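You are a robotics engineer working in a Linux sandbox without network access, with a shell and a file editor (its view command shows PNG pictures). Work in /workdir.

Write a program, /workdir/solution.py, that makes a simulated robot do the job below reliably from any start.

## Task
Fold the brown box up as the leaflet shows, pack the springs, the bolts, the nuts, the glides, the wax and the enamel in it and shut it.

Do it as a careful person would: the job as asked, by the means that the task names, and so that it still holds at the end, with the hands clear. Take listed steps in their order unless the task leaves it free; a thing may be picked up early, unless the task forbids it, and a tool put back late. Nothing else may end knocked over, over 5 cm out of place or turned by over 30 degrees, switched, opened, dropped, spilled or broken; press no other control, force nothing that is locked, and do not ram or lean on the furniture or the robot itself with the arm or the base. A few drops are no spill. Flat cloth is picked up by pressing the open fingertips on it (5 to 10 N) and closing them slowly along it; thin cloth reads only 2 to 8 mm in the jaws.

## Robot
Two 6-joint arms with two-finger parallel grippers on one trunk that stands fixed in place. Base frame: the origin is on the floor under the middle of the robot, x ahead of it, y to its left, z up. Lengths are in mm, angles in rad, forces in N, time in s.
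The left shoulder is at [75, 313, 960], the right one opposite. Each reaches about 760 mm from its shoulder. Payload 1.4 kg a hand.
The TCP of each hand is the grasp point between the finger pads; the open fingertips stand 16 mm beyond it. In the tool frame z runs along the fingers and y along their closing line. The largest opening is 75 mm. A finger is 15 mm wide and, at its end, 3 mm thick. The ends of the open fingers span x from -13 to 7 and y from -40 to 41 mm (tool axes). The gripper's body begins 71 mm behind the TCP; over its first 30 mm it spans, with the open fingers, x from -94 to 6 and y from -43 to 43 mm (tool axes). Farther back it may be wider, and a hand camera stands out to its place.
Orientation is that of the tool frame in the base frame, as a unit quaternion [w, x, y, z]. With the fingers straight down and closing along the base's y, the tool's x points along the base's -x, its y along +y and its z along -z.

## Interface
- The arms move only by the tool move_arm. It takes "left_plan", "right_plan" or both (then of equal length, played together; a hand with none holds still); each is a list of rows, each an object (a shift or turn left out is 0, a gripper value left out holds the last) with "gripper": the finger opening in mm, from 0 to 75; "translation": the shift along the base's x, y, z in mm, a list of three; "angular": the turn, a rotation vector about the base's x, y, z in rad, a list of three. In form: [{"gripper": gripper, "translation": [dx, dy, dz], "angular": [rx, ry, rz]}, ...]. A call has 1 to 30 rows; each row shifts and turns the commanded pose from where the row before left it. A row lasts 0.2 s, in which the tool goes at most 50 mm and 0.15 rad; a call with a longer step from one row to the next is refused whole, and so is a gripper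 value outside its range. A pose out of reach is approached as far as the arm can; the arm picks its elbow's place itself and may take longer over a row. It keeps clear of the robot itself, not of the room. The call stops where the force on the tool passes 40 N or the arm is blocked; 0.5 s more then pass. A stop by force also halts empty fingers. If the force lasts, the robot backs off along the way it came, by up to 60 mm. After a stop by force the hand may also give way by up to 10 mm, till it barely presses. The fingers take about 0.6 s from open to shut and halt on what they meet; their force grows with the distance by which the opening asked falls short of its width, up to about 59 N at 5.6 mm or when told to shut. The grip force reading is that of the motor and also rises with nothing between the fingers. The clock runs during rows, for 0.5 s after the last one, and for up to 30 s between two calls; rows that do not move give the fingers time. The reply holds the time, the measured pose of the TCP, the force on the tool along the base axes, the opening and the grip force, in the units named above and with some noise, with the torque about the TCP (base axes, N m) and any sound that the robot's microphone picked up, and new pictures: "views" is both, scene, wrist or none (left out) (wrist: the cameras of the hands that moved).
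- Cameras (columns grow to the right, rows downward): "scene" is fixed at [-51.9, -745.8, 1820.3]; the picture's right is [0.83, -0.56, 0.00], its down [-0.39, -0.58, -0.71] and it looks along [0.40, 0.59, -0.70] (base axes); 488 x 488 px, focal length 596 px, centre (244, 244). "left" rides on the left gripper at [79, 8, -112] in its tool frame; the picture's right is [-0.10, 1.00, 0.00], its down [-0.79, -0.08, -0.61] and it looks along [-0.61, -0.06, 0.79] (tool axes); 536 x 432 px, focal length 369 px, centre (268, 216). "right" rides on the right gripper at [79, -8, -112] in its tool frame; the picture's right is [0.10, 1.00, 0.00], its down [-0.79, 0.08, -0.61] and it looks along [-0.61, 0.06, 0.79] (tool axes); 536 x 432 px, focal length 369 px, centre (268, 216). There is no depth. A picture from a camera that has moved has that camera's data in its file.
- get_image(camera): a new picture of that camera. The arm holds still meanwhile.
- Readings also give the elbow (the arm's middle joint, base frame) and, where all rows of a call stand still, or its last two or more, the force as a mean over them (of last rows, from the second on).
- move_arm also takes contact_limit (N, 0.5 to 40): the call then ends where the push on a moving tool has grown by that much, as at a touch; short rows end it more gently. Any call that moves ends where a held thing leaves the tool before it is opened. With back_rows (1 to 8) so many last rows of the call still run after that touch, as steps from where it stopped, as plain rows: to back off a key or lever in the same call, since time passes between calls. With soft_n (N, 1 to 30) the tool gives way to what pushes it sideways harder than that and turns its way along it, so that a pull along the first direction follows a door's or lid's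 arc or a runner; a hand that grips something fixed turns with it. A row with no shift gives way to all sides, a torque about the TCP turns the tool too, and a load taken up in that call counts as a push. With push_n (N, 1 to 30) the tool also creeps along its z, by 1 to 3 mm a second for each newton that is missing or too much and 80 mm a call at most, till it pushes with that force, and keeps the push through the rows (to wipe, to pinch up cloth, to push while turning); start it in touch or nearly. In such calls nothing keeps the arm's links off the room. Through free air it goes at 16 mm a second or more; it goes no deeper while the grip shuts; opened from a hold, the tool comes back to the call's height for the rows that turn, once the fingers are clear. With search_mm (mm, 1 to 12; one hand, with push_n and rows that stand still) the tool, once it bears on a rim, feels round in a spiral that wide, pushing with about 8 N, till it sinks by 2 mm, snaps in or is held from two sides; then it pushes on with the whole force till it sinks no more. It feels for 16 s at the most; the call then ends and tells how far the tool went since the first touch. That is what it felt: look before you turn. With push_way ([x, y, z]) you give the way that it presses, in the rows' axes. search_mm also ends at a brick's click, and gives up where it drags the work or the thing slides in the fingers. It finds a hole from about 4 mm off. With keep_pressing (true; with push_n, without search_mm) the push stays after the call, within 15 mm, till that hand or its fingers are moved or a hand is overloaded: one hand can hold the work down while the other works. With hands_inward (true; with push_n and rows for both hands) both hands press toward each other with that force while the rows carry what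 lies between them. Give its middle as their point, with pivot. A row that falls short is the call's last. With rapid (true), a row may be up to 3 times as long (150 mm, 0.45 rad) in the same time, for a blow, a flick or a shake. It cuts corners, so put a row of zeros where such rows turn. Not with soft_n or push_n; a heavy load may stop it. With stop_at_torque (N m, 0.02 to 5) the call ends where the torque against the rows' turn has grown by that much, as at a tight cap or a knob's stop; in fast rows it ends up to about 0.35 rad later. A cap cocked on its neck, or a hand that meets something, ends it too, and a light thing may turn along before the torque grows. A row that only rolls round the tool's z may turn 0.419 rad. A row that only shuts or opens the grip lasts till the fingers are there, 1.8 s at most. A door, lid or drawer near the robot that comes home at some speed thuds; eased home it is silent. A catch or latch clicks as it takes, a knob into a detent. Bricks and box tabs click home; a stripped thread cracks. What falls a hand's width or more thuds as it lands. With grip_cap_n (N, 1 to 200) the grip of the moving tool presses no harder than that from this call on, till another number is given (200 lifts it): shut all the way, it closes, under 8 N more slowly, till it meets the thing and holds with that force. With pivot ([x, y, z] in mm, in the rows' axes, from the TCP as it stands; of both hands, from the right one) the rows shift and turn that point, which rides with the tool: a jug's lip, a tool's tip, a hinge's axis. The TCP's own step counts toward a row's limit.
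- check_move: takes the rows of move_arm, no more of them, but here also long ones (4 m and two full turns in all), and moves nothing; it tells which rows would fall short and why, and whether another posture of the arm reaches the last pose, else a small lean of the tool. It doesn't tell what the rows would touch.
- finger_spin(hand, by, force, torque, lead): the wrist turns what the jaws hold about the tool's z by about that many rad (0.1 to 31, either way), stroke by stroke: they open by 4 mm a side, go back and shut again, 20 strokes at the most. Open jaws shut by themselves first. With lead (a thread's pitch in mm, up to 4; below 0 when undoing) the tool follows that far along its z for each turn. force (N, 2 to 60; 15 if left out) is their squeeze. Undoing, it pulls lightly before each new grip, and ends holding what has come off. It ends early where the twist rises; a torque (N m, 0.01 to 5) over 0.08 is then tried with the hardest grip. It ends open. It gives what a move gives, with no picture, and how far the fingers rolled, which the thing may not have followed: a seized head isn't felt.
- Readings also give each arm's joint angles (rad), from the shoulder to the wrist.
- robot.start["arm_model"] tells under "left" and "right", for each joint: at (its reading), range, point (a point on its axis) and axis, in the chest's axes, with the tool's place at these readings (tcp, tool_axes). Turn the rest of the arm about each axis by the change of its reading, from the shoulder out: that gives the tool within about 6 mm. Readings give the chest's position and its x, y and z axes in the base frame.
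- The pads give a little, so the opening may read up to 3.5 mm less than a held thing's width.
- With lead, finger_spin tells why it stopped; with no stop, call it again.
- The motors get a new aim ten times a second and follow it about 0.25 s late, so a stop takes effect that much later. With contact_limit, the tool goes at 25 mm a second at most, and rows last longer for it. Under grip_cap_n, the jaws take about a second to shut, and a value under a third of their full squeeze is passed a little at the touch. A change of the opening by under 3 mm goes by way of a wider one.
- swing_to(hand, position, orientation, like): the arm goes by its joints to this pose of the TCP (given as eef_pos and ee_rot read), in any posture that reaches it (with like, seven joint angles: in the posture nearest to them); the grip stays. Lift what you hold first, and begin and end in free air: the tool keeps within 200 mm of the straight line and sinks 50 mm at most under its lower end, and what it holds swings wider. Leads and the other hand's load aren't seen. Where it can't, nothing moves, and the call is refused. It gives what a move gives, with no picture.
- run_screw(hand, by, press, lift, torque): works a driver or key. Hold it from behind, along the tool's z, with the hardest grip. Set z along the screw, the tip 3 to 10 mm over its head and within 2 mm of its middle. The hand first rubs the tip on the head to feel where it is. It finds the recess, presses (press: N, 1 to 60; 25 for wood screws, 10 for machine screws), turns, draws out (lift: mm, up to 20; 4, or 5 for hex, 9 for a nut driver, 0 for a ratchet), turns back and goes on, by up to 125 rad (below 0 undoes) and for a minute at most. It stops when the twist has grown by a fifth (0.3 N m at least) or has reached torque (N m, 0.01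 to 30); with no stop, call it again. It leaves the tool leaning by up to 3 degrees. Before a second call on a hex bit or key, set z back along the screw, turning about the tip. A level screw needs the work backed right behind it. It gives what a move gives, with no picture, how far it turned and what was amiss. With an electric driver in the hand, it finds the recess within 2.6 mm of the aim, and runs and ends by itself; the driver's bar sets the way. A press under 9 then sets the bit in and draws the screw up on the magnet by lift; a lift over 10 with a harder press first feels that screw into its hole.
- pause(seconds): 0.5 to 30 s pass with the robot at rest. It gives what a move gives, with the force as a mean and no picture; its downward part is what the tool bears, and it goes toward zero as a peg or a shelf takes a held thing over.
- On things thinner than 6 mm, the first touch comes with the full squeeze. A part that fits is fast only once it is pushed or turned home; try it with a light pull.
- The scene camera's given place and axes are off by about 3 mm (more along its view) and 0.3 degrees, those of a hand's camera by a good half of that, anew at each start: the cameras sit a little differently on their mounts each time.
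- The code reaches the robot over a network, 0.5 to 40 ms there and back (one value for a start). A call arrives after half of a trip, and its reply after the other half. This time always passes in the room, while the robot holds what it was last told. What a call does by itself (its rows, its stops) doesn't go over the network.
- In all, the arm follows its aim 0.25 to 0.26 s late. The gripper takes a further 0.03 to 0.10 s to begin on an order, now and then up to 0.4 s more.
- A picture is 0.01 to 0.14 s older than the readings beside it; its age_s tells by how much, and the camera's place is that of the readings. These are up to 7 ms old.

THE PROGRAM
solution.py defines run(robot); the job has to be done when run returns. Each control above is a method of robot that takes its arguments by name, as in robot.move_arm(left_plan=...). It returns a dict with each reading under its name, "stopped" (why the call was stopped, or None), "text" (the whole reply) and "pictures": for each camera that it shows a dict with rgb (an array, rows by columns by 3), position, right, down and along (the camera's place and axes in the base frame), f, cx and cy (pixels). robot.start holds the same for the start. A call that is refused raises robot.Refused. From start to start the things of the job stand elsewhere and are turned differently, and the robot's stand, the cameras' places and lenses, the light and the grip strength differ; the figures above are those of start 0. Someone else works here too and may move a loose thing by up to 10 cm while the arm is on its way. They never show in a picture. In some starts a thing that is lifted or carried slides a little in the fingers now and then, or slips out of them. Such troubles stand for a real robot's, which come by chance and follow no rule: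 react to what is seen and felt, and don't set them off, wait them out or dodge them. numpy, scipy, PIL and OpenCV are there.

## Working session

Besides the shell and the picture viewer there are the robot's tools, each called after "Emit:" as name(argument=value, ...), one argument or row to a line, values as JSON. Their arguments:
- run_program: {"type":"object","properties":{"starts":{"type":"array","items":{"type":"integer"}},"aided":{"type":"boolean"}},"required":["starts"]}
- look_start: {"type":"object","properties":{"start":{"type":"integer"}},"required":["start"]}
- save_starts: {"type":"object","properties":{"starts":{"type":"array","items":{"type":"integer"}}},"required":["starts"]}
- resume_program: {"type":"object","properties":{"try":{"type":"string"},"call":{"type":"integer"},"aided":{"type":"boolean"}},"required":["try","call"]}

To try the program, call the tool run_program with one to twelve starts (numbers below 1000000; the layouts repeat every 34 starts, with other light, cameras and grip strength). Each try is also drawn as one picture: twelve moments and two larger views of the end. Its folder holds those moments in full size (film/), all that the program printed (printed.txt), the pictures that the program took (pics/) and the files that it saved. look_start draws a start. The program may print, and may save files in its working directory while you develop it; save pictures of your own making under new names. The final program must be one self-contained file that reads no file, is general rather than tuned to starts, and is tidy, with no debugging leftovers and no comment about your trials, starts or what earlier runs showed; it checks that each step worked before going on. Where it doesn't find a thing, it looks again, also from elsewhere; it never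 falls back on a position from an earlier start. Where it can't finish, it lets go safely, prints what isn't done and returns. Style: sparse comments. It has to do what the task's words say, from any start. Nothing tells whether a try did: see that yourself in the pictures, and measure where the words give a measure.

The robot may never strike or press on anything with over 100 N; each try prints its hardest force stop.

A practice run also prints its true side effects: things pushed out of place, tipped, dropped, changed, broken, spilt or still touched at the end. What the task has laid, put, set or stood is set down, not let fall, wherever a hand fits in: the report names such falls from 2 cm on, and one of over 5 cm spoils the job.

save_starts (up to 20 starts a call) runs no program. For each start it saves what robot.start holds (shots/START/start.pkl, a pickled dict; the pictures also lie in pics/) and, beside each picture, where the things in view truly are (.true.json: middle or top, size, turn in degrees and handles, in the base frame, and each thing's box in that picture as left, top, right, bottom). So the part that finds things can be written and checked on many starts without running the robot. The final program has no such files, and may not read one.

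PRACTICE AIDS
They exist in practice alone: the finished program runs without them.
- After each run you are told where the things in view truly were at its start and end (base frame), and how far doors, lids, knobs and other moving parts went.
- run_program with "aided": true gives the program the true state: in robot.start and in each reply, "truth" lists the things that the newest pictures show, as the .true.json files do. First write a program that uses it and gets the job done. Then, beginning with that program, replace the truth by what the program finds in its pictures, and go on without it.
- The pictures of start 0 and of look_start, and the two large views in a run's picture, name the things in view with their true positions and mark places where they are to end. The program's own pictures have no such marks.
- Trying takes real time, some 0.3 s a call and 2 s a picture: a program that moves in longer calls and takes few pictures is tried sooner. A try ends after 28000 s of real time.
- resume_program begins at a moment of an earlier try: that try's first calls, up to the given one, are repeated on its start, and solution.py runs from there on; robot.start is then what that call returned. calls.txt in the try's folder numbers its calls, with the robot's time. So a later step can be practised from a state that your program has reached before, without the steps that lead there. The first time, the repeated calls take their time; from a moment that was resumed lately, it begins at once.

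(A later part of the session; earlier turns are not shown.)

Emit:
run_program(
  starts=[36,43,46,51,52,21,23,31,25,32,22,40],
  aided=true,
)

```text
start 36: the program ran to its end; ended at 1771 s after 675 calls; force stops 0; side effects: none; picture: runs/060_start36/film.png
truly, at the start (base frame, mm): brown box middle [460.0, 152.0, 752.0], turned -180.0 degrees; springs middle [426.0, 497.0, 759.0], turned 17.0 degrees; brown box inside top [460.0, 150.0, 754.0], turned -180.0 degrees; bolts middle [605.0, 515.0, 758.0], turned -128.0 degrees; nuts middle [294.0, 379.0, 760.0], turned 12.0 degrees; glides middle [295.0, -319.0, 761.0], turned -150.0 degrees; wax middle [558.0, -403.0, 749.0], turned -175.0 degrees; enamel middle [394.0, -347.0, 760.0], turned 178.0 degrees; brown box right front ear middle [332.0, 274.0, 752.0], turned to -0.0 degrees (shut 90.0, open 0.0); brown box right side middle [332.0, 152.0, 752.0], turned to 0.0 degrees (shut 90.0, open 0.0); brown box front wall middle [460.0, 275.0, 752.0], turned to -0.0 degrees (shut 90.0, open 0.0); brown box wall top middle [460.0, 305.0, 752.0], turned to -0.0 degrees (shut 90.0, open 0.0); brown box inner wall middle [460.0, 334.0, 752.0], turned to 0.0 degrees (shut 90.0, open 0.0); brown box right back ear middle [332.0, 29.0, 752.0], turned to 0.0 degrees (shut 90.0, open 0.0); brown box lid flap middle [460.0, -203.0, 752.0], turned to 0.0 degrees (shut 90.0, open 0.0); packing board middle [460.0, 70.0, 745.0], turned -90.0 degrees
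truly, at the end (base frame, mm): brown box wall top middle [413.0, 241.0, 805.0], turned to 90.9 degrees (shut 90.0, open 0.0); brown box front wall middle [413.0, 245.0, 779.0], turned to 89.5 degrees (shut 90.0, open 0.0); brown box inner wall middle [413.0, 238.0, 779.0], turned to 88.3 degrees (shut 90.0, open 0.0); brown box lid flap middle [413.0, 233.0, 777.0], turned to 85.5 degrees (shut 90.0, open 0.0); brown box right side middle [312.0, 148.0, 779.0], turned to 91.1 degrees (shut 90.0, open 0.0); brown box right lid wing middle [317.0, 144.0, 781.0], turned to 91.9 degrees (shut 90.0, open 0.0); brown box lid middle [413.0, 141.0, 802.0], turned to 94.3 degrees (shut 90.0, open 0.0); brown box left side middle [515.0, 147.0, 779.0], turned to 90.1 degrees (shut 90.0, open 0.0)
truly, parts that move: brown box right front ear turns from 90 (shut) to 0 (open) degrees: -0 at the start, -72.3 to 148.5 on the way, 89.6 at the end; brown box right side turns from 90 (shut) to 0 (open) degrees: 0 at the start, 0 to 159.9 on the way, 91.1 at the end; brown box front wall turns from 90 (shut) to 0 (open) degrees: -0 at the start, -0 to 90.6 on the way, 89.5 at the end; brown box wall top turns from 90 (shut) to 0 (open) degrees: -0 at the start, -0 to 98.2 on the way, 90.9 at the end; brown box inner wall turns from 90 (shut) to 0 (open) degrees: 0 at the start, 0 to 106.8 on the way, 88.3 at the end; brown box right back ear turns from 90 (shut) to 0 (open) degrees: 0 at the start, -75 to 146.6 on the way, 90 at the end; brown box lid flap turns from 90 (shut) to 0 (open) degrees: 0 at the start, 0 to 134.4 on the way, 85.5 at the end; brown box right lid wing turns from 90 (shut) to 0 (open) degrees: 0 at the start, 0 to 155.8 on the way, 91.9 at the end

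start 43: the program ran to its end; ended at 1903 s after 744 calls; force stops 0; side effects: none; picture: runs/060_start43/film.png
truly, at the start (base frame, mm): brown box middle [510.0, 48.0, 752.0], turned -180.0 degrees; springs middle [648.0, 335.0, 759.0], turned -41.0 degrees; brown box inside top [510.0, 46.0, 754.0], turned -180.0 degrees; bolts middle [365.0, 267.0, 761.0], turned -21.0 degrees; nuts middle [492.0, 395.0, 760.0], turned 104.0 degrees; glides middle [619.0, -457.0, 761.0], turned -139.0 degrees; wax middle [476.0, -370.0, 760.0], turned -54.0 degrees; enamel middle [329.0, -279.0, 755.0], turned 14.0 degrees; brown box right front ear middle [381.0, 169.0, 752.0], turned to -0.0 degrees (shut 90.0, open 0.0); brown box right back ear middle [383.0, -76.0, 752.0], turned to 0.0 degrees (shut 90.0, open 0.0); brown box right side middle [382.0, 47.0, 752.0], turned to 0.0 degrees (shut 90.0, open 0.0); brown box right lid wing middle [394.0, -198.0, 752.0], turned to 0.0 degrees (shut 90.0, open 0.0); brown box front wall middle [509.0, 171.0, 752.0], turned to -0.0 degrees (shut 90.0, open 0.0); brown box wall top middle [509.0, 201.0, 752.0], turned to -0.0 degrees (shut 90.0, open 0.0); brown box back wall middle [511.0, -76.0, 752.0], turned to -0.0 degrees (shut 90.0, open 0.0); brown box lid middle [512.0, -194.0, 752.0], turned to 0.0 degrees (shut 90.0, open 0.0)
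truly, at the end (base frame, mm): brown box wall top middle [455.0, 149.0, 806.0], turned to 90.0 degrees (shut 90.0, open 0.0); brown box front wall middle [455.0, 153.0, 779.0], turned to 89.5 degrees (shut 90.0, open 0.0); brown box inner wall middle [455.0, 145.0, 779.0], turned to 89.3 degrees (shut 90.0, open 0.0); brown box lid flap middle [455.0, 141.0, 777.0], turned to 85.5 degrees (shut 90.0, open 0.0); brown box right side middle [355.0, 55.0, 779.0], turned to 89.7 degrees (shut 90.0, open 0.0); brown box right lid wing middle [360.0, 50.0, 781.0], turned to 92.1 degrees (shut 90.0, open 0.0); brown box lid middle [456.0, 49.0, 802.0], turned to 94.3 degrees (shut 90.0, open 0.0)
truly, parts that move: brown box right front ear turns from 90 (shut) to 0 (open) degrees: -0 at the start, -42.3 to 151.2 on the way, 89.6 at the end; brown box right back ear turns from 90 (shut) to 0 (open) degrees: 0 at the start, -42.2 to 145.4 on the way, 89.5 at the end; brown box right side turns from 90 (shut) to 0 (open) degrees: 0 at the start, 0 to 150.1 on the way, 89.7 at the end; brown box right lid wing turns from 90 (shut) to 0 (open) degrees: 0 at the start, 0 to 156.9 on the way, 92.1 at the end; brown box front wall turns from 90 (shut) to 0 (open) degrees: -0 at the start, -0 to 90.5 on the way, 89.5 at the end; brown box wall top turns from 90 (shut) to 0 (open) degrees: -0 at the start, -0 to 98.5 on the way, 90 at the end; brown box back wall turns from 90 (shut) to 0 (open) degrees: -0 at the start, -0.1 to 90.5 on the way, 87.8 at the end; brown box lid turns from 90 (shut) to 0 (open) degrees: 0 at the start, -1.7 to 94.3 on the way, 94.3 at the end

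start 46: the program ran to its end; ended at 1795 s after 710 calls; force stops 0; side effects: none; picture: runs/060_start46/film.png
truly, at the start (base frame, mm): brown box middle [503.0, 51.0, 752.0], turned -180.0 degrees; springs middle [451.0, 367.0, 759.0], turned 10.0 degrees; brown box inside top [503.0, 49.0, 754.0], turned -180.0 degrees; bolts middle [613.0, 410.0, 758.0], turned 166.0 degrees; nuts middle [352.0, 413.0, 757.0], turned -15.0 degrees; glides middle [401.0, -392.0, 761.0], turned 67.0 degrees; wax middle [515.0, -474.0, 756.0], turned 64.0 degrees; enamel middle [410.0, -473.0, 756.0], turned -135.0 degrees; brown box right front ear middle [374.0, 173.0, 752.0], turned to -0.0 degrees (shut 90.0, open 0.0); brown box right side middle [375.0, 50.0, 752.0], turned to 0.0 degrees (shut 90.0, open 0.0); brown box front wall middle [502.0, 174.0, 752.0], turned to -0.0 degrees (shut 90.0, open 0.0); brown box wall top middle [502.0, 204.0, 752.0], turned to 0.0 degrees (shut 90.0, open 0.0); brown box inner wall middle [502.0, 234.0, 752.0], turned to 0.0 degrees (shut 90.0, open 0.0); brown box right back ear middle [375.0, -72.0, 752.0], turned to 0.0 degrees (shut 90.0, open 0.0); packing board middle [503.0, -31.0, 745.0], turned -90.0 degrees; brown box lid flap middle [505.0, -304.0, 752.0], turned to 0.0 degrees (shut 90.0, open 0.0)
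truly, at the end (base frame, mm): brown box wall top middle [432.0, 152.0, 806.0], turned to 90.3 degrees (shut 90.0, open 0.0); brown box front wall middle [432.0, 155.0, 779.0], turned to 89.5 degrees (shut 90.0, open 0.0); brown box inner wall middle [432.0, 148.0, 779.0], turned to 88.9 degrees (shut 90.0, open 0.0); brown box lid flap middle [432.0, 143.0, 777.0], turned to 85.5 degrees (shut 90.0, open 0.0); brown box right side middle [332.0, 57.0, 779.0], turned to 90.0 degrees (shut 90.0, open 0.0); brown box right lid wing middle [336.0, 53.0, 781.0], turned to 89.7 degrees (shut 90.0, open 0.0); brown box lid middle [433.0, 51.0, 802.0], turned to 94.3 degrees (shut 90.0, open 0.0)
truly, parts that move: brown box right front ear turns from 90 (shut) to 0 (open) degrees: -0 at the start, -68.3 to 151.6 on the way, 89.6 at the end; brown box right side turns from 90 (shut) to 0 (open) degrees: 0 at the start, 0 to 157.7 on the way, 90 at the end; brown box front wall turns from 90 (shut) to 0 (open) degrees: -0 at the start, -0 to 90.6 on the way, 89.5 at the end; brown box wall top turns from 90 (shut) to 0 (open) degrees: 0 at the start, 0 to 98.3 on the way, 90.3 at the end; brown box inner wall turns from 90 (shut) to 0 (open) degrees: 0 at the start, 0 to 110.7 on the way, 88.9 at the end; brown box right back ear turns from 90 (shut) to 0 (open) degrees: 0 at the start, -68.3 to 148.2 on the way, 90 at the end; brown box lid flap turns from 90 (shut) to 0 (open) degrees: 0 at the start, 0 to 136.8 on the way, 85.5 at the end; brown box right lid wing turns from 90 (shut) to 0 (open) degrees: 0 at the start, 0 to 151.5 on the way, 89.7 at the end

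start 51: the program ran to its end; ended at 2373 s after 943 calls; force stops 0; side effects: glides was let fall 2 cm into its place; picture: runs/060_start51/film.png
truly, at the start (base frame, mm): brown box middle [360.0, 152.0, 752.0], turned -180.0 degrees; springs middle [541.0, 449.0, 757.0], turned 46.0 degrees; brown box inside top [360.0, 150.0, 754.0], turned -180.0 degrees; nuts middle [397.0, 520.0, 756.0], turned -64.0 degrees; glides middle [202.0, -244.0, 761.0], turned -145.0 degrees; wax middle [380.0, -296.0, 760.0], turned -117.0 degrees; enamel middle [410.0, -394.0, 749.0], turned -58.0 degrees; brown box front wall middle [360.0, 275.0, 752.0], turned to -0.0 degrees (shut 90.0, open 0.0); brown box wall top middle [360.0, 305.0, 752.0], turned to 0.0 degrees (shut 90.0, open 0.0); brown box inner wall middle [360.0, 334.0, 752.0], turned to 0.0 degrees (shut 90.0, open 0.0); brown box right front ear middle [232.0, 274.0, 752.0], turned to -0.0 degrees (shut 90.0, open 0.0); brown box left front ear middle [488.0, 274.0, 752.0], turned to -0.0 degrees (shut 90.0, open 0.0); brown box right side middle [232.0, 152.0, 752.0], turned to 0.0 degrees (shut 90.0, open 0.0); brown box lid flap middle [360.0, -203.0, 752.0], turned to 0.0 degrees (shut 90.0, open 0.0); brown box left side middle [488.0, 152.0, 752.0], turned to 0.0 degrees (shut 90.0, open 0.0); packing board middle [360.0, 70.0, 745.0], turned -90.0 degrees
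truly, at the end (base frame, mm): brown box wall top middle [356.0, 247.0, 806.0], turned to 85.8 degrees (shut 90.0, open 0.0); brown box front wall middle [356.0, 250.0, 779.0], turned to 89.5 degrees (shut 90.0, open 0.0); brown box inner wall middle [356.0, 243.0, 780.0], turned to 93.4 degrees (shut 90.0, open 0.0); brown box lid flap middle [356.0, 238.0, 779.0], turned to 86.2 degrees (shut 90.0, open 0.0); brown box right side middle [258.0, 150.0, 779.0], turned to 89.6 degrees (shut 90.0, open 0.0); brown box right lid wing middle [262.0, 146.0, 782.0], turned to 89.9 degrees (shut 90.0, open 0.0); brown box lid middle [359.0, 146.0, 803.0], turned to 93.6 degrees (shut 90.0, open 0.0); brown box left side middle [460.0, 156.0, 779.0], turned to 91.1 degrees (shut 90.0, open 0.0)
truly, parts that move: brown box front wall turns from 90 (shut) to 0 (open) degrees: -0 at the start, -0 to 90.6 on the way, 89.5 at the end; brown box wall top turns from 90 (shut) to 0 (open) degrees: 0 at the start, 0 to 97.9 on the way, 85.8 at the end; brown box inner wall turns from 90 (shut) to 0 (open) degrees: 0 at the start, 0 to 110.6 on the way, 93.4 at the end; brown box right front ear turns from 90 (shut) to 0 (open) degrees: -0 at the start, -31.9 to 148.9 on the way, 89.6 at the end; brown box left front ear turns from 90 (shut) to 0 (open) degrees: -0 at the start, -70.6 to 151.2 on the way, 89.6 at the end; brown box right side turns from 90 (shut) to 0 (open) degrees: 0 at the start, 0 to 147.8 on the way, 89.6 at the end; brown box lid flap turns from 90 (shut) to 0 (open) degrees: 0 at the start, 0 to 143.6 on the way, 86.2 at the end; brown box left side turns from 90 (shut) to 0 (open) degrees: 0 at the start, 0 to 158.5 on the way, 91.1 at the end
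!! persist the near back ear does not stay in

start 52: the program ran to its end; ended at 2125 s after 829 calls; force stops 2, the hardest at 40 N; side effects: none; picture: runs/060_start52/film.png
truly, at the start (base frame, mm): brown box middle [497.0, 150.0, 752.0], turned -178.0 degrees; springs middle [640.0, 472.0, 759.0], turned -81.0 degrees; brown box inside top [497.0, 148.0, 754.0], turned -178.0 degrees; bolts middle [437.0, 532.0, 750.0], turned -51.0 degrees; nuts middle [337.0, 477.0, 760.0], turned 125.0 degrees; glides middle [669.0, -364.0, 759.0], turned -178.0 degrees; wax middle [421.0, -295.0, 760.0], turned -10.0 degrees; enamel middle [416.0, -388.0, 749.0], turned -147.0 degrees; brown box right front ear middle [366.0, 269.0, 752.0], turned to -0.0 degrees (shut 90.0, open 0.0); brown box right side middle [369.0, 146.0, 752.0], turned to 0.0 degrees (shut 90.0, open 0.0); brown box front wall middle [494.0, 273.0, 752.0], turned to -0.0 degrees (shut 90.0, open 0.0); brown box wall top middle [493.0, 303.0, 752.0], turned to 0.0 degrees (shut 90.0, open 0.0); brown box right back ear middle [373.0, 24.0, 752.0], turned to 0.0 degrees (shut 90.0, open 0.0); brown box inner wall middle [492.0, 332.0, 752.0], turned to 0.0 degrees (shut 90.0, open 0.0); packing board middle [499.0, 68.0, 745.0], turned -88.0 degrees; brown box back wall middle [501.0, 27.0, 752.0], turned to -0.0 degrees (shut 90.0, open 0.0)
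truly, at the end (base frame, mm): brown box wall top middle [435.0, 242.0, 806.0], turned to 87.1 degrees (shut 90.0, open 0.0); brown box front wall middle [435.0, 245.0, 779.0], turned to 89.5 degrees (shut 90.0, open 0.0); brown box inner wall middle [436.0, 238.0, 780.0], turned to 92.1 degrees (shut 90.0, open 0.0); brown box lid flap middle [436.0, 234.0, 783.0], turned to 87.3 degrees (shut 90.0, open 0.0); brown box right side middle [343.0, 139.0, 779.0], turned to 90.4 degrees (shut 90.0, open 0.0); brown box right lid wing middle [348.0, 136.0, 785.0], turned to 91.0 degrees (shut 90.0, open 0.0); brown box lid middle [445.0, 142.0, 805.0], turned to 92.4 degrees (shut 90.0, open 0.0)
truly, parts that move: brown box right front ear turns from 90 (shut) to 0 (open) degrees: -0 at the start, -53.6 to 151.6 on the way, 89.6 at the end; brown box right side turns from 90 (shut) to 0 (open) degrees: 0 at the start, 0 to 153.2 on the way, 90.4 at the end; brown box front wall turns from 90 (shut) to 0 (open) degrees: -0 at the start, -0 to 90.7 on the way, 89.5 at the end; brown box wall top turns from 90 (shut) to 0 (open) degrees: 0 at the start, 0 to 97.7 on the way, 87.1 at the end; brown box right back ear turns from 90 (shut) to 0 (open) degrees: 0 at the start, -53.6 to 146.6 on the way, 90.1 at the end; brown box inner wall turns from 90 (shut) to 0 (open) degrees: 0 at the start, 0 to 110.9 on the way, 92.1 at the end; brown box back wall turns from 90 (shut) to 0 (open) degrees: -0 at the start, -0.1 to 90.5 on the way, 87.6 at the end; brown box lid flap turns from 90 (shut) to 0 (open) degrees: 0 at the start, 0 to 138 on the way, 87.3 at the end

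start 21: the program ran to its end; ended at 1887 s after 759 calls; force stops 0; side effects: none; picture: runs/060_start21/film.png
truly, at the start (base frame, mm): brown box middle [410.0, 202.0, 752.0], turned -180.0 degrees; springs middle [547.0, 488.0, 759.0], turned 71.0 degrees; brown box inside top [410.0, 200.0, 754.0], turned -180.0 degrees; bolts middle [334.0, 577.0, 750.0], turned 7.0 degrees; nuts middle [260.0, 462.0, 760.0], turned 41.0 degrees; glides middle [543.0, -300.0, 761.0], turned 70.0 degrees; wax middle [246.0, -299.0, 760.0], turned 162.0 degrees; enamel middle [231.0, -45.0, 756.0], turned 97.0 degrees; brown box right front ear middle [282.0, 324.0, 752.0], turned to -0.0 degrees (shut 90.0, open 0.0); brown box right side middle [282.0, 202.0, 752.0], turned to 0.0 degrees (shut 90.0, open 0.0); brown box front wall middle [410.0, 325.0, 752.0], turned to -0.0 degrees (shut 90.0, open 0.0); brown box wall top middle [410.0, 355.0, 752.0], turned to -0.0 degrees (shut 90.0, open 0.0); brown box inner wall middle [410.0, 384.0, 752.0], turned to 0.0 degrees (shut 90.0, open 0.0); brown box right back ear middle [282.0, 79.0, 752.0], turned to 0.0 degrees (shut 90.0, open 0.0); packing board middle [410.0, 120.0, 745.0], turned -90.0 degrees; brown box back wall middle [410.0, 79.0, 752.0], turned to -0.0 degrees (shut 90.0, open 0.0)
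truly, at the end (base frame, mm): brown box wall top middle [421.0, 304.0, 805.0], turned to 92.1 degrees (shut 90.0, open 0.0); brown box front wall middle [421.0, 308.0, 779.0], turned to 89.5 degrees (shut 90.0, open 0.0); brown box inner wall middle [421.0, 300.0, 779.0], turned to 87.1 degrees (shut 90.0, open 0.0); brown box lid flap middle [421.0, 296.0, 777.0], turned to 85.7 degrees (shut 90.0, open 0.0); brown box right side middle [321.0, 210.0, 779.0], turned to 90.1 degrees (shut 90.0, open 0.0); brown box right lid wing middle [325.0, 205.0, 782.0], turned to 90.2 degrees (shut 90.0, open 0.0); brown box lid middle [422.0, 204.0, 803.0], turned to 94.1 degrees (shut 90.0, open 0.0); brown box left side middle [523.0, 212.0, 779.0], turned to 90.9 degrees (shut 90.0, open 0.0); brown box back wall middle [423.0, 113.0, 779.0], turned to 87.7 degrees (shut 90.0, open 0.0); packing board middle [411.0, 121.0, 745.0], turned -90.0 degrees
truly, parts that move: brown box right front ear turns from 90 (shut) to 0 (open) degrees: -0 at the start, -78.9 to 151.6 on the way, 89.6 at the end; brown box right side turns from 90 (shut) to 0 (open) degrees: 0 at the start, 0 to 161.6 on the way, 90.1 at the end; brown box front wall turns from 90 (shut) to 0 (open) degrees: -0 at the start, -0 to 90.5 on the way, 89.5 at the end; brown box wall top turns from 90 (shut) to 0 (open) degrees: -0 at the start, -0 to 98.6 on the way, 92.1 at the end; brown box inner wall turns from 90 (shut) to 0 (open) degrees: 0 at the start, 0 to 110.4 on the way, 87.1 at the end; brown box right back ear turns from 90 (shut) to 0 (open) degrees: 0 at the start, -78.9 to 146.7 on the way, 90 at the end; brown box back wall turns from 90 (shut) to 0 (open) degrees: -0 at the start, -0.1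 to 90.5 on the way, 87.7 at the end; brown box lid flap turns from 90 (shut) to 0 (open) degrees: 0 at the start, 0 to 132.2 on the way, 85.7 at the end

start 23: the program ran to its end; ended at 1944 s after 758 calls; force stops 1, the hardest at 43 N; side effects: none; picture: runs/060_start23/film.png
truly, at the start (base frame, mm): brown box middle [384.0, 87.0, 752.0], turned -174.0 degrees; springs middle [559.0, 302.0, 759.0], turned -174.0 degrees; brown box inside top [384.0, 85.0, 754.0], turned -174.0 degrees; bolts middle [267.0, 425.0, 756.0], turned 78.0 degrees; nuts middle [472.0, 422.0, 755.0], turned -161.0 degrees; glides middle [425.0, -474.0, 758.0], turned -81.0 degrees; wax middle [546.0, -484.0, 749.0], turned 21.0 degrees; enamel middle [221.0, -223.0, 749.0], turned -76.0 degrees; brown box front wall middle [371.0, 209.0, 752.0], turned to -0.0 degrees (shut 90.0, open 0.0); brown box wall top middle [368.0, 239.0, 752.0], turned to 0.0 degrees (shut 90.0, open 0.0); brown box inner wall middle [365.0, 268.0, 752.0], turned to 0.0 degrees (shut 90.0, open 0.0); brown box right front ear middle [244.0, 195.0, 752.0], turned to -0.0 degrees (shut 90.0, open 0.0); brown box right side middle [256.0, 73.0, 752.0], turned to 0.0 degrees (shut 90.0, open 0.0); brown box left front ear middle [498.0, 222.0, 752.0], turned to -0.0 degrees (shut 90.0, open 0.0); brown box left side middle [511.0, 100.0, 752.0], turned to 0.0 degrees (shut 90.0, open 0.0); brown box lid flap middle [421.0, -266.0, 752.0], turned to 0.0 degrees (shut 90.0, open 0.0)
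truly, at the end (base frame, mm): brown box wall top middle [415.0, 149.0, 806.0], turned to 86.9 degrees (shut 90.0, open 0.0); brown box front wall middle [415.0, 152.0, 779.0], turned to 89.5 degrees (shut 90.0, open 0.0); brown box inner wall middle [415.0, 145.0, 780.0], turned to 92.4 degrees (shut 90.0, open 0.0); brown box lid flap middle [416.0, 140.0, 777.0], turned to 85.5 degrees (shut 90.0, open 0.0); brown box right side middle [316.0, 52.0, 779.0], turned to 89.9 degrees (shut 90.0, open 0.0); brown box right lid wing middle [321.0, 48.0, 781.0], turned to 90.8 degrees (shut 90.0, open 0.0); brown box lid middle [418.0, 48.0, 802.0], turned to 94.3 degrees (shut 90.0, open 0.0)
truly, parts that move: brown box front wall turns from 90 (shut) to 0 (open) degrees: -0 at the start, -0 to 90.5 on the way, 89.5 at the end; brown box wall top turns from 90 (shut) to 0 (open) degrees: 0 at the start, 0 to 97.6 on the way, 86.9 at the end; brown box inner wall turns from 90 (shut) to 0 (open) degrees: 0 at the start, 0 to 110.8 on the way, 92.4 at the end; brown box right front ear turns from 90 (shut) to 0 (open) degrees: -0 at the start, -55.7 to 145.9 on the way, 87.6 at the end; brown box right side turns from 90 (shut) to 0 (open) degrees: 0 at the start, 0 to 153.9 on the way, 89.9 at the end; brown box left front ear turns from 90 (shut) to 0 (open) degrees: -0 at the start, -30.3 to 148.3 on the way, 89.6 at the end; brown box left side turns from 90 (shut) to 0 (open) degrees: 0 at the start, 0 to 148.3 on the way, 89.6 at the end; brown box lid flap turns from 90 (shut) to 0 (open) degrees: 0 at the start, 0 to 140.7 on the way, 85.5 at the end

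start 31: the program ran to its end; ended at 2378 s after 922 calls; force stops 0; side effects: none; picture: runs/060_start31/film.png
truly, at the start (base frame, mm): brown box middle [320.0, 158.0, 752.0], turned -171.0 degrees; springs middle [469.0, 448.0, 759.0], turned -32.0 degrees; brown box inside top [320.0, 156.0, 754.0], turned -171.0 degrees; bolts middle [428.0, 541.0, 756.0], turned -15.0 degrees; nuts middle [292.0, 419.0, 760.0], turned -148.0 degrees; glides middle [469.0, -355.0, 758.0], turned -95.0 degrees; wax middle [360.0, -396.0, 749.0], turned -55.0 degrees; enamel middle [236.0, -388.0, 749.0], turned 25.0 degrees; brown box front wall middle [301.0, 279.0, 752.0], turned to -0.0 degrees (shut 90.0, open 0.0); brown box wall top middle [296.0, 309.0, 752.0], turned to 0.0 degrees (shut 90.0, open 0.0); brown box inner wall middle [291.0, 338.0, 752.0], turned to 0.0 degrees (shut 90.0, open 0.0); brown box left front ear middle [427.0, 299.0, 752.0], turned to -0.0 degrees (shut 90.0, open 0.0); brown box left side middle [447.0, 178.0, 752.0], turned to 0.0 degrees (shut 90.0, open 0.0); brown box lid flap middle [376.0, -193.0, 752.0], turned to 0.0 degrees (shut 90.0, open 0.0); packing board middle [349.0, 86.0, 745.0], turned -89.0 degrees; brown box back wall middle [339.0, 36.0, 752.0], turned to -0.0 degrees (shut 90.0, open 0.0)
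truly, at the end (base frame, mm): brown box wall top middle [355.0, 238.0, 806.0], turned to 86.8 degrees (shut 90.0, open 0.0); brown box front wall middle [355.0, 241.0, 779.0], turned to 89.5 degrees (shut 90.0, open 0.0); brown box inner wall middle [355.0, 234.0, 780.0], turned to 92.4 degrees (shut 90.0, open 0.0); brown box lid flap middle [355.0, 229.0, 777.0], turned to 85.7 degrees (shut 90.0, open 0.0); brown box right side middle [255.0, 143.0, 779.0], turned to 91.0 degrees (shut 90.0, open 0.0); brown box right lid wing middle [260.0, 138.0, 781.0], turned to 92.8 degrees (shut 90.0, open 0.0); brown box lid middle [356.0, 137.0, 802.0], turned to 94.1 degrees (shut 90.0, open 0.0); brown box left side middle [458.0, 146.0, 779.0], turned to 89.7 degrees (shut 90.0, open 0.0); packing board middle [350.0, 85.0, 745.0], turned -89.0 degrees
truly, parts that move: brown box front wall turns from 90 (shut) to 0 (open) degrees: -0 at the start, -4.3 to 90.9 on the way, 89.5 at the end; brown box wall top turns from 90 (shut) to 0 (open) degrees: 0 at the start, 0 to 97.7 on the way, 86.8 at the end; brown box inner wall turns from 90 (shut) to 0 (open) degrees: 0 at the start, 0 to 111.4 on the way, 92.4 at the end; brown box left front ear turns from 90 (shut) to 0 (open) degrees: -0 at the start, -65.2 to 99.7 on the way, 89.6 at the end; brown box left side turns from 90 (shut) to 0 (open) degrees: 0 at the start, 0 to 156.8 on the way, 89.7 at the end; brown box lid flap turns from 90 (shut) to 0 (open) degrees: 0 at the start, 0 to 138.3 on the way, 85.7 at the end; brown box back wall turns from 90 (shut) to 0 (open) degrees: -0 at the start, -0.1 to 90.5 on the way, 87.8 at the end; brown box right lid wing turns from 90 (shut) to 0 (open) degrees: 0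 at the start, 0 to 165 on the way, 92.8 at the end
!! persist the near back ear does not stay in

start 25: the program ran to its end; ended at 1540 s after 588 calls; force stops 0; side effects: none; picture: runs/060_start25/film.png
truly, at the start (base frame, mm): brown box middle [460.0, 2.0, 752.0], turned -180.0 degrees; springs middle [645.0, 263.0, 757.0], turned 41.0 degrees; brown box inside top [460.0, 0.0, 754.0], turned -180.0 degrees; bolts middle [389.0, 367.0, 757.0], turned 146.0 degrees; nuts middle [451.0, 253.0, 760.0], turned -58.0 degrees; glides middle [354.0, -539.0, 756.0], turned -108.0 degrees; wax middle [425.0, -555.0, 749.0], turned -116.0 degrees; enamel middle [277.0, -388.0, 755.0], turned 29.0 degrees; brown box lid flap middle [460.0, -353.0, 752.0], turned to 0.0 degrees (shut 90.0, open 0.0); brown box right lid wing middle [342.0, -243.0, 752.0], turned to 0.0 degrees (shut 90.0, open 0.0); brown box inner wall middle [460.0, 184.0, 752.0], turned to 0.0 degrees (shut 90.0, open 0.0); brown box right front ear middle [332.0, 124.0, 752.0], turned to -0.0 degrees (shut 90.0, open 0.0); brown box wall top middle [460.0, 155.0, 752.0], turned to -0.0 degrees (shut 90.0, open 0.0); brown box lid middle [460.0, -240.0, 752.0], turned to 0.0 degrees (shut 90.0, open 0.0); brown box front wall middle [460.0, 125.0, 752.0], turned to -0.0 degrees (shut 90.0, open 0.0); brown box right back ear middle [332.0, -121.0, 752.0], turned to 0.0 degrees (shut 90.0, open 0.0)
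truly, at the end (base frame, mm): brown box middle [436.0, 7.0, 752.0], turned 180.0 degrees; springs middle [795.0, 414.0, 748.0], turned 70.0 degrees; brown box inside top [436.0, 5.0, 754.0], turned 180.0 degrees; bolts middle [382.0, 53.0, 764.0], turned -180.0 degrees; nuts middle [445.0, 53.0, 763.0], turned -120.0 degrees; glides middle [386.0, -3.0, 764.0], turned 149.0 degrees; wax middle [444.0, -49.0, 763.0], turned 141.0 degrees; enamel middle [383.0, -46.0, 763.0], turned 154.0 degrees; brown box lid flap middle [435.0, -348.0, 752.0], turned to 0.0 degrees (shut 90.0, open 0.0); brown box right lid wing middle [318.0, -237.0, 753.0], turned to 0.0 degrees (shut 90.0, open 0.0); brown box lid middle [435.0, -234.0, 753.0], turned to -0.1 degrees (shut 90.0, open 0.0); brown box wall top middle [436.0, 101.0, 806.0], turned to 90.0 degrees (shut 90.0, open 0.0); brown box front wall middle [436.0, 104.0, 779.0], turned to 89.5 degrees (shut 90.0, open 0.0); brown box inner wall middle [436.0, 97.0, 779.0], turned to 89.2 degrees (shut 90.0, open 0.0); brown box left lid wing middle [553.0, -238.0, 753.0], turned to -0.0 degrees (shut 90.0, open 0.0); brown box right side middle [335.0, 7.0, 779.0], turned to 90.2 degrees (shut 90.0, open 0.0)
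truly, parts that move: brown box lid flap turns from 90 (shut) to 0 (open) degrees: 0 at the start, 0 to 0 on the way, 0 at the end; brown box right lid wing turns from 90 (shut) to 0 (open) degrees: 0 at the start, 0 to 0 on the way, 0 at the end; brown box inner wall turns from 90 (shut) to 0 (open) degrees: 0 at the start, 0 to 107.1 on the way, 89.2 at the end; brown box right front ear turns from 90 (shut) to 0 (open) degrees: -0 at the start, -50.2 to 147.5 on the way, 89.6 at the end; brown box wall top turns from 90 (shut) to 0 (open) degrees: -0 at the start, -0 to 97.6 on the way, 90 at the end; brown box lid turns from 90 (shut) to 0 (open) degrees: 0 at the start, -0.1 to 0 on the way, -0.1 at the end; brown box front wall turns from 90 (shut) to 0 (open) degrees: -0 at the start, -0 to 90.6 on the way, 89.5 at the end; brown box right back ear turns from 90 (shut) to 0 (open) degrees: 0 at the start, -50.2 to 164.4 on the way, 97.3 at the end
!! persist not packed: springs !! persist not packed: springs !! not packed: springs Not done: packing, the wings and the flap, shutting the lid (not packe

start 32: the program ran to its end; ended at 2026 s after 758 calls; force stops 0; side effects: none; picture: runs/060_start32/film.png
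truly, at the start (base frame, mm): brown box middle [409.0, 203.0, 752.0], turned -179.0 degrees; springs middle [551.0, 421.0, 759.0], turned -87.0 degrees; brown box inside top [409.0, 202.0, 754.0], turned -179.0 degrees; bolts middle [508.0, 560.0, 758.0], turned -179.0 degrees; nuts middle [410.0, 476.0, 760.0], turned -47.0 degrees; glides middle [575.0, -258.0, 761.0], turned -98.0 degrees; wax middle [474.0, -321.0, 756.0], turned -175.0 degrees; enamel middle [267.0, -285.0, 760.0], turned 45.0 degrees; brown box right front ear middle [279.0, 325.0, 752.0], turned to -0.0 degrees (shut 90.0, open 0.0); brown box lid flap middle [413.0, -151.0, 752.0], turned to 0.0 degrees (shut 90.0, open 0.0); brown box inner wall middle [406.0, 386.0, 752.0], turned to 0.0 degrees (shut 90.0, open 0.0); brown box wall top middle [407.0, 357.0, 752.0], turned to 0.0 degrees (shut 90.0, open 0.0); brown box front wall middle [407.0, 327.0, 752.0], turned to -0.0 degrees (shut 90.0, open 0.0); brown box right lid wing middle [293.0, -43.0, 752.0], turned to 0.0 degrees (shut 90.0, open 0.0); brown box right side middle [280.0, 202.0, 752.0], turned to 0.0 degrees (shut 90.0, open 0.0); brown box lid middle [411.0, -38.0, 752.0], turned to 0.0 degrees (shut 90.0, open 0.0)
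truly, at the end (base frame, mm): brown box wall top middle [396.0, 276.0, 805.0], turned to 90.6 degrees (shut 90.0, open 0.0); brown box front wall middle [396.0, 280.0, 779.0], turned to 89.5 degrees (shut 90.0, open 0.0); brown box inner wall middle [396.0, 272.0, 779.0], turned to 88.6 degrees (shut 90.0, open 0.0); brown box lid flap middle [397.0, 268.0, 778.0], turned to 85.8 degrees (shut 90.0, open 0.0); brown box right side middle [303.0, 175.0, 779.0], turned to 90.8 degrees (shut 90.0, open 0.0); brown box right lid wing middle [307.0, 171.0, 782.0], turned to 90.4 degrees (shut 90.0, open 0.0); brown box lid middle [404.0, 176.0, 803.0], turned to 94.0 degrees (shut 90.0, open 0.0); brown box left side middle [505.0, 191.0, 779.0], turned to 89.9 degrees (shut 90.0, open 0.0); packing board middle [411.0, 121.0, 745.0], turned -89.0 degrees
truly, parts that move: brown box right front ear turns from 90 (shut) to 0 (open) degrees: -0 at the start, -53.6 to 152.3 on the way, 89.6 at the end; brown box lid flap turns from 90 (shut) to 0 (open) degrees: 0 at the start, 0 to 138.7 on the way, 85.8 at the end; brown box inner wall turns from 90 (shut) to 0 (open) degrees: 0 at the start, 0 to 108.3 on the way, 88.6 at the end; brown box wall top turns from 90 (shut) to 0 (open) degrees: 0 at the start, 0 to 98.6 on the way, 90.6 at the end; brown box front wall turns from 90 (shut) to 0 (open) degrees: -0 at the start, -0 to 90.6 on the way, 89.5 at the end; brown box right lid wing turns from 90 (shut) to 0 (open) degrees: 0 at the start, 0 to 153.2 on the way, 90.4 at the end; brown box right side turns from 90 (shut) to 0 (open) degrees: 0 at the start, 0 to 153.2 on the way, 90.8 at the end; brown box lid turns from 90 (shut) to 0 (open) degrees: 0 at the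 start, -1.6 to 94.2 on the way, 94 at the end

start 22: the program ran to its end; ended at 1814 s after 704 calls; force stops 0; side effects: none; picture: runs/060_start22/film.png
truly, at the start (base frame, mm): brown box middle [506.0, 56.0, 752.0], turned 180.0 degrees; springs middle [559.0, 329.0, 759.0], turned -45.0 degrees; brown box inside top [506.0, 54.0, 754.0], turned 180.0 degrees; bolts middle [347.0, 256.0, 761.0], turned -178.0 degrees; nuts middle [321.0, 369.0, 756.0], turned 37.0 degrees; glides middle [483.0, -472.0, 757.0], turned 14.0 degrees; wax middle [387.0, -420.0, 760.0], turned -174.0 degrees; enamel middle [593.0, -447.0, 760.0], turned 140.0 degrees; brown box right lid wing middle [388.0, -189.0, 752.0], turned to 0.0 degrees (shut 90.0, open 0.0); brown box right back ear middle [378.0, -67.0, 752.0], turned to 0.0 degrees (shut 90.0, open 0.0); brown box lid middle [506.0, -186.0, 752.0], turned to 0.0 degrees (shut 90.0, open 0.0); brown box back wall middle [506.0, -68.0, 752.0], turned to -0.0 degrees (shut 90.0, open 0.0); brown box right side middle [378.0, 56.0, 752.0], turned to 0.0 degrees (shut 90.0, open 0.0); brown box lid flap middle [506.0, -299.0, 752.0], turned to 0.0 degrees (shut 90.0, open 0.0); packing board middle [506.0, -26.0, 745.0], turned -90.0 degrees; brown box right front ear middle [379.0, 178.0, 752.0], turned to -0.0 degrees (shut 90.0, open 0.0)
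truly, at the end (base frame, mm): brown box wall top middle [441.0, 141.0, 806.0], turned to 82.8 degrees (shut 90.0, open 0.0); brown box front wall middle [441.0, 144.0, 779.0], turned to 89.5 degrees (shut 90.0, open 0.0); brown box inner wall middle [441.0, 137.0, 780.0], turned to 96.4 degrees (shut 90.0, open 0.0); brown box lid flap middle [441.0, 132.0, 777.0], turned to 85.5 degrees (shut 90.0, open 0.0); brown box right side middle [341.0, 46.0, 779.0], turned to 89.7 degrees (shut 90.0, open 0.0); brown box right lid wing middle [345.0, 41.0, 781.0], turned to 88.1 degrees (shut 90.0, open 0.0)
truly, parts that move: brown box right lid wing turns from 90 (shut) to 0 (open) degrees: 0 at the start, 0 to 148.9 on the way, 88.1 at the end; brown box right back ear turns from 90 (shut) to 0 (open) degrees: 0 at the start, -36.9 to 147.1 on the way, 90 at the end; brown box lid turns from 90 (shut) to 0 (open) degrees: 0 at the start, -3.2 to 94.3 on the way, 94.3 at the end; brown box back wall turns from 90 (shut) to 0 (open) degrees: -0 at the start, -0.1 to 90.5 on the way, 87.8 at the end; brown box right side turns from 90 (shut) to 0 (open) degrees: 0 at the start, 0 to 148.9 on the way, 89.7 at the end; brown box lid flap turns from 90 (shut) to 0 (open) degrees: 0 at the start, 0 to 137.4 on the way, 85.5 at the end; brown box right front ear turns from 90 (shut) to 0 (open) degrees: -0 at the start, -37 to 148.2 on the way, 89.6 at the end; brown box inner wall turns from 90 (shut) to 0 (open) degrees: 0 at the start, -1.1 to 110.9 on the way, 96.4 at the end

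start 40: the program ran to its end; ended at 1794 s after 712 calls; force stops 0; side effects: none; picture: runs/060_start40/film.png
truly, at the start (base frame, mm): brown box middle [448.0, 172.0, 752.0], turned -179.0 degrees; springs middle [562.0, 515.0, 759.0], turned -126.0 degrees; brown box inside top [448.0, 170.0, 754.0], turned -179.0 degrees; bolts middle [284.0, 440.0, 761.0], turned -122.0 degrees; nuts middle [300.0, 512.0, 760.0], turned 1.0 degrees; glides middle [620.0, -197.0, 761.0], turned 15.0 degrees; wax middle [440.0, -243.0, 760.0], turned -169.0 degrees; enamel middle [328.0, -398.0, 749.0], turned 173.0 degrees; brown box right front ear middle [318.0, 292.0, 752.0], turned to -0.0 degrees (shut 90.0, open 0.0); brown box right side middle [320.0, 169.0, 752.0], turned to 0.0 degrees (shut 90.0, open 0.0); brown box front wall middle [446.0, 295.0, 752.0], turned to -0.0 degrees (shut 90.0, open 0.0); brown box wall top middle [445.0, 325.0, 752.0], turned to -0.0 degrees (shut 90.0, open 0.0); brown box inner wall middle [445.0, 354.0, 752.0], turned to 0.0 degrees (shut 90.0, open 0.0); brown box right back ear middle [323.0, 47.0, 752.0], turned to 0.0 degrees (shut 90.0, open 0.0); packing board middle [450.0, 90.0, 745.0], turned -89.0 degrees; brown box back wall middle [451.0, 49.0, 752.0], turned to -0.0 degrees (shut 90.0, open 0.0)
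truly, at the end (base frame, mm): brown box middle [411.0, 156.0, 752.0], turned 174.0 degrees; brown box wall top middle [420.0, 249.0, 806.0], turned to 86.1 degrees (shut 90.0, open 0.0); brown box front wall middle [420.0, 253.0, 779.0], turned to 89.5 degrees (shut 90.0, open 0.0); brown box inner wall middle [420.0, 246.0, 780.0], turned to 93.1 degrees (shut 90.0, open 0.0); brown box lid flap middle [419.0, 241.0, 777.0], turned to 85.5 degrees (shut 90.0, open 0.0); brown box right side middle [310.0, 166.0, 779.0], turned to 91.0 degrees (shut 90.0, open 0.0); brown box right lid wing middle [314.0, 161.0, 781.0], turned to 91.3 degrees (shut 90.0, open 0.0); brown box lid middle [410.0, 149.0, 802.0], turned to 94.3 degrees (shut 90.0, open 0.0); brown box left side middle [512.0, 147.0, 779.0], turned to 89.9 degrees (shut 90.0, open 0.0)
truly, parts that move: brown box right front ear turns from 90 (shut) to 0 (open) degrees: -0 at the start, -68.4 to 152.4 on the way, 89.6 at the end; brown box right side turns from 90 (shut) to 0 (open) degrees: 0 at the start, 0 to 157.8 on the way, 91 at the end; brown box front wall turns from 90 (shut) to 0 (open) degrees: -0 at the start, -0 to 90.7 on the way, 89.5 at the end; brown box wall top turns from 90 (shut) to 0 (open) degrees: -0 at the start, -1.6 to 97.3 on the way, 86.1 at the end; brown box inner wall turns from 90 (shut) to 0 (open) degrees: 0 at the start, -1.3 to 110.5 on the way, 93.1 at the end; brown box right back ear turns from 90 (shut) to 0 (open) degrees: 0 at the start, -68.4 to 146.1 on the way, 90 at the end; brown box back wall turns from 90 (shut) to 0 (open) degrees: -0 at the start, -0.1 to 90.5 on the way, 87.8 at the end; brown box lid flap turns from 90 (shut) to 0 (open) degrees: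 0 at the start, 0 to 127 on the way, 85.5 at the end
```

```bash
cd /workdir/dev; for k in 36 43 46 51 52 21 23 31 25 32 22 40; do echo "## $k $(grep 'peek end' ../runs/060_start$k/out.txt | sed "s/'//g; s/ ear//g; s/.*{//" )"; grep -n "STOP\|^!!\|^[a-z ]*: \|lost\|REACH\|refused" ../runs/060_start$k/out.txt | grep -v "held thing" | cut -c1-130 | head -12; done; grep "springs" ../runs/060_start25/out.txt | cut -c1-170 | head -50
```

```text
## 36 near: 91.1, far: 90.1, front: 89.5, top: 90.9, inner: 88.3, back: 87.8, lid: 94.3, flap: 85.5, near wing: 91.9, far wing: 93.8, near front: 89.6, near back: 90.0, far front: 90.4, far back: 90.0}
## 43 near: 89.7, far: 89.6, front: 89.5, top: 90.0, inner: 89.3, back: 87.8, lid: 94.3, flap: 85.5, near wing: 92.1, far wing: 95.8, near front: 89.6, near back: 89.5, far front: 89.6, far back: 90.0}
## 46 near: 90.0, far: 89.9, front: 89.5, top: 90.3, inner: 88.9, back: 87.7, lid: 94.3, flap: 85.5, near wing: 89.7, far wing: 93.3, near front: 89.6, near back: 90.0, far front: 89.6, far back: 90.0}
## 51 near: 89.6, far: 91.1, front: 89.5, top: 85.8, inner: 93.4, back: 87.7, lid: 93.6, flap: 86.2, near wing: 89.9, far wing: 90.8, near front: 89.6, near back: 89.5, far front: 89.6, far back: 90.0}
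116:  STOP  [('right hand out of reach, approached as far as the arm can', "row 7 (row 7: the arm would meet the robot's body; sho
118:  STOP  [('right hand out of reach, approached as far as the arm can', "row 2 (row 2: the arm would meet the robot's body; sho
119:near back ear: a hand was stopped
142:  STOP  [('right hand out of reach, approached as far as the arm can', "row 7 (row 7: the arm would meet the robot's body; sho
143:  refused right
144:  refused right
145:  refused right
147:  STOP  [('right hand out of reach, approached as far as the arm can', "row 1 (row 1: the arm would meet the robot's body; sho
148:  refused right
149:  refused right
150:  refused right
151:near back ear: a hand was stopped
## 52 near: 90.4, far: 90.8, front: 89.5, top: 87.1, inner: 92.1, back: 87.6, lid: 92.4, flap: 87.3, near wing: 91.0, far wing: 93.4, near front: 89.6, near back: 90.1, far front: 89.6, far back: 93.4}
122:  STOP stopped in row 18 (right hand): the force on the tool passed its limit at 40 N (the r []
126:  REACH left [ 147.2 -119.2   97.9] [ 27.7  80.3  13.8  62.1 101.9 -66.8] -0.06
127:  REACH left [ 147.2 -119.2   42.9] [ 27.7  79.7  27.5  49.  101.9 -66.8] -0.02
129:far back ear: the arms would meet
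130:  REACH left [168.  -82.9  20. ] [ 27.5  79.2  28.9  48.3 101.7 -67.2] -0.01
147:  STOP stopped in row 4 (right hand): the force on the tool passed its limit at 40 N (the re []
148:far back ear: a hand was stopped
174:  REACH right [ 144.2 -117.    99.9] [26.2 80.6 13.8 59.6 78.5 89.3] -0.07
175:  REACH right [ 144.2 -117.    44.9] [26.3 82.  23.2 48.7 78.6 89.3] -0.03
176:  REACH right [ 144.2 -117.    44.9] [26.3 82.  23.2 48.7 78.6 89.3] -0.03
177:  REACH right [ 144.2 -117.    44.9] [26.3 82.  23.2 48.7 78.6 89.3] -0.03
178:  REACH right [ 144.2 -117.    44.9] [26.3 82.  23.2 48.7 78.6 89.3] -0.03
## 21 near: 90.1, far: 90.9, front: 89.5, top: 92.1, inner: 87.1, back: 87.7, lid: 94.1, flap: 85.7, near wing: 90.2, far wing: 94.1, near front: 89.6, near back: 90.0, far front: 89.6, far back: 90.0}
## 23 near: 89.9, far: 89.6, front: 89.5, top: 86.9, inner: 92.4, back: 87.8, lid: 94.3, flap: 85.5, near wing: 90.8, far wing: 94.5, near front: 87.6, near back: 89.5, far front: 89.6, far back: 90.0}
188:  STOP stopped in row 22 (left hand): the force on the tool passed its limit at 43 N (the re []
189:front: a hand was stopped
## 31 near: 91.0, far: 89.7, front: 89.5, top: 86.8, inner: 92.4, back: 87.8, lid: 94.1, flap: 85.7, near wing: 92.8, far wing: 94.4, near front: 89.6, near back: 90.5, far front: 89.6, far back: 90.1}
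112:  STOP  [('right hand out of reach, approached as far as the arm can', "row 6 (row 6: the arm would meet the robot's body; sho
114:  STOP  [('right hand out of reach, approached as far as the arm can', "row 2 (row 2: the arm would meet the robot's body; sho
115:near back ear: a hand was stopped
116:  STOP  [('right hand out of reach, approached as far as the arm can', "row 1 (row 1: the arm would meet the robot's body; sho
135:  STOP  [('right hand out of reach, approached as far as the arm can', "row 6 (row 6: the arm would meet the robot's body; sho
137:  STOP  [('right hand out of reach, approached as far as the arm can', "row 2 (row 2: the arm would meet the robot's body; sho
138:near back ear: a hand was stopped
139:  STOP  [('right hand out of reach, approached as far as the arm can', "row 1 (row 1: the arm would meet the robot's body; sho
155:  STOP  [('right hand out of reach, approached as far as the arm can', "row 6 (row 6: the arm would meet the robot's body; sho
157:  STOP  [('right hand out of reach, approached as far as the arm can', "row 2 (row 2: the arm would meet the robot's body; sho
158:near back ear: a hand was stopped
159:  STOP  [('right hand out of reach, approached as far as the arm can', "row 1 (row 1: the arm would meet the robot's body; sho
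## 25 near: 90.2, far: 90.3, front: 89.5, top: 90.0, inner: 89.2, back: 0.1, lid: -0.1, flap: 0.0, near wing: 0.0, far wing: -0.0, near front: 89.6, near back: 97.3, far front: 87.6, far back: 86.6}
240:springs: the springs cannot be reached
373:springs: the springs cannot be reached
381:!! persist not packed: springs
387:springs: the springs cannot be reached
398:springs: the springs cannot be reached
406:!! persist not packed: springs
412:springs: the springs cannot be reached
423:springs: the springs cannot be reached
431:!! not packed: springs
## 32 near: 90.8, far: 89.9, front: 89.5, top: 90.6, inner: 88.6, back: 87.7, lid: 94.0, flap: 85.8, near wing: 90.4, far wing: 95.3, near front: 89.6, near back: 91.3, far front: 89.6, far back: 90.1}
111:far back ear: the arms would meet
## 22 near: 89.7, far: 90.1, front: 89.5, top: 82.8, inner: 96.4, back: 87.8, lid: 94.3, flap: 85.5, near wing: 88.1, far wing: 93.0, near front: 89.6, near back: 90.0, far front: 90.1, far back: 90.0}
117:  STOP  [('right hand out of reach, approached as far as the arm can', 'row 15 (row 15: the arm would meet the other arm; shor
118:near: a hand was stopped
## 40 near: 91.0, far: 89.9, front: 89.5, top: 86.1, inner: 93.1, back: 87.8, lid: 94.3, flap: 85.5, near wing: 91.3, far wing: 93.8, near front: 89.6, near back: 90.0, far front: 90.0, far back: 90.0}
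   fit springs 0 2 [641.1 257.4 756.8] tilt 9 misfit 0.39
23 survey springs true [185. 261.   6.] err [-3.4  1.1 -0.2] yaw -1 tilt 9/9
== springs 346
   fit springs 2 1 [642.8 256.7 757.2] tilt 9 misfit 0.32
348 spot springs true [187. 261.   6.] err [-3.7  0.4  0.2] yaw -1 tilt 9/9
  choose springs left cost 17.4+7.3 room 0 z [ 28.7  23.9 -43. ] x [-0.6 -0.5 -0.7] 75 49.0
351 spot springs None [647.0, 263.0, 757.0]
   fit springs 3 1 [644.  257.  756.6] tilt 9 misfit 0.28
352 spot springs true [187. 261.   6.] err [-2.5  0.7 -0.4] yaw -1 tilt 9/9
   fit springs 3 1 [645.5 256.  756.3] tilt 8 misfit 0.20
353 spot springs true [187. 261.   6.] err [-1.  -0.4 -0.7] yaw -0 tilt 8/9
  nudge springs (np.float64(-8.107983455388517), 15, np.float64(23.107983455388517)) [255.1 321.4  -5.8] [198.6 238.9   5.2] [ 35.   -2.7 -44.9] [-0.  -1.   0.1]
   fit springs 0 1 [661.4 186.1 747.8] tilt 1 misfit 0.12
366 spot springs true [202. 191.  -3.] err [-0.3 -0.3 -0.2] yaw 0 tilt 1/0
  nudge springs (np.float64(-22.76564439931843), np.float64(8.437328490537105), np.float64(31.202972889855534)) [212.4 116.8  -2.5] [231.3 215.   -3.7] [ 38.9  -7.5 -41. 
   fit springs 0 1 [695.9 269.3 747.5] tilt 1 misfit 0.04
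379 spot springs true [234. 272.  -3.] err [ 2.5  1.8 -0.5] yaw 0 tilt 1/0
  nudge springs (np.float64(-21.94416545385114), 15, np.float64(36.94416545385114)) [219.6 205.7  -5.8] [273.9 289.6  -5.8] [ 35.   -1.8 -44.9] [ 0.  -1.   0.1]
   fit springs 0 1 [746.6 338.7 747.7] tilt 1 misfit 0.04
393 spot springs true [284. 344.  -3.] err [ 3.4 -1.  -0.3] yaw -1 tilt 1/0
springs: the springs cannot be reached
== springs 529
   fit springs 1 1 [744.8 340.1 747.1] tilt 1 misfit 0.11
531 spot springs true [284. 344.  -3.] err [ 1.7  0.4 -0.9] yaw -1 tilt 1/0
  nudge springs (np.float64(-66.25901747909093), np.float64(0.24349633306371743), np.float64(66.50251381215465)) [273.  272.8  -5.6] [317.9 362.2  -5.6] [ 39.5   2.3 -41.
   fit springs 0 1 [793.7 405.8 747.5] tilt 1 misfit 0.10
546 spot springs true [335. 412.  -3.] err [-0.1 -2.1 -0.5] yaw -2 tilt 1/0
springs: the springs cannot be reached
!! persist not packed: springs
== springs 556
   fit springs 1 1 [795.  406.5 746.9] tilt 1 misfit 0.08
557 spot springs true [335. 412.  -3.] err [ 1.1 -1.4 -1.1] yaw -1 tilt 1/0
springs: the springs cannot be reached
== springs 562
   fit springs 2 1 [795.1 407.5 746.8] tilt 1 misfit 0.07
563 spot springs true [335. 412.  -3.] err [ 1.2 -0.4 -1.2] yaw -1 tilt 1/0
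springs: the springs cannot be reached
!! persist not packed: springs
== springs 573
   fit springs 3 1 [795.2 406.9 746.6] tilt 1 misfit 0.06
574 spot springs true [335. 412.  -3.] err [ 1.3 -1.  -1.4] yaw -1 tilt 1/0
springs: the springs cannot be reached
== springs 579
   fit springs 3 1 [794.8 406.9 747.1] tilt 1 misfit 0.05
580 spot springs true [335. 412.  -3.] err [ 1.  -1.  -0.9] yaw -1 tilt 1/0
springs: the springs cannot be reached
!! not packed: springs
Not done: packing, the wings and the flap, shutting the lid (not packed: springs)
```

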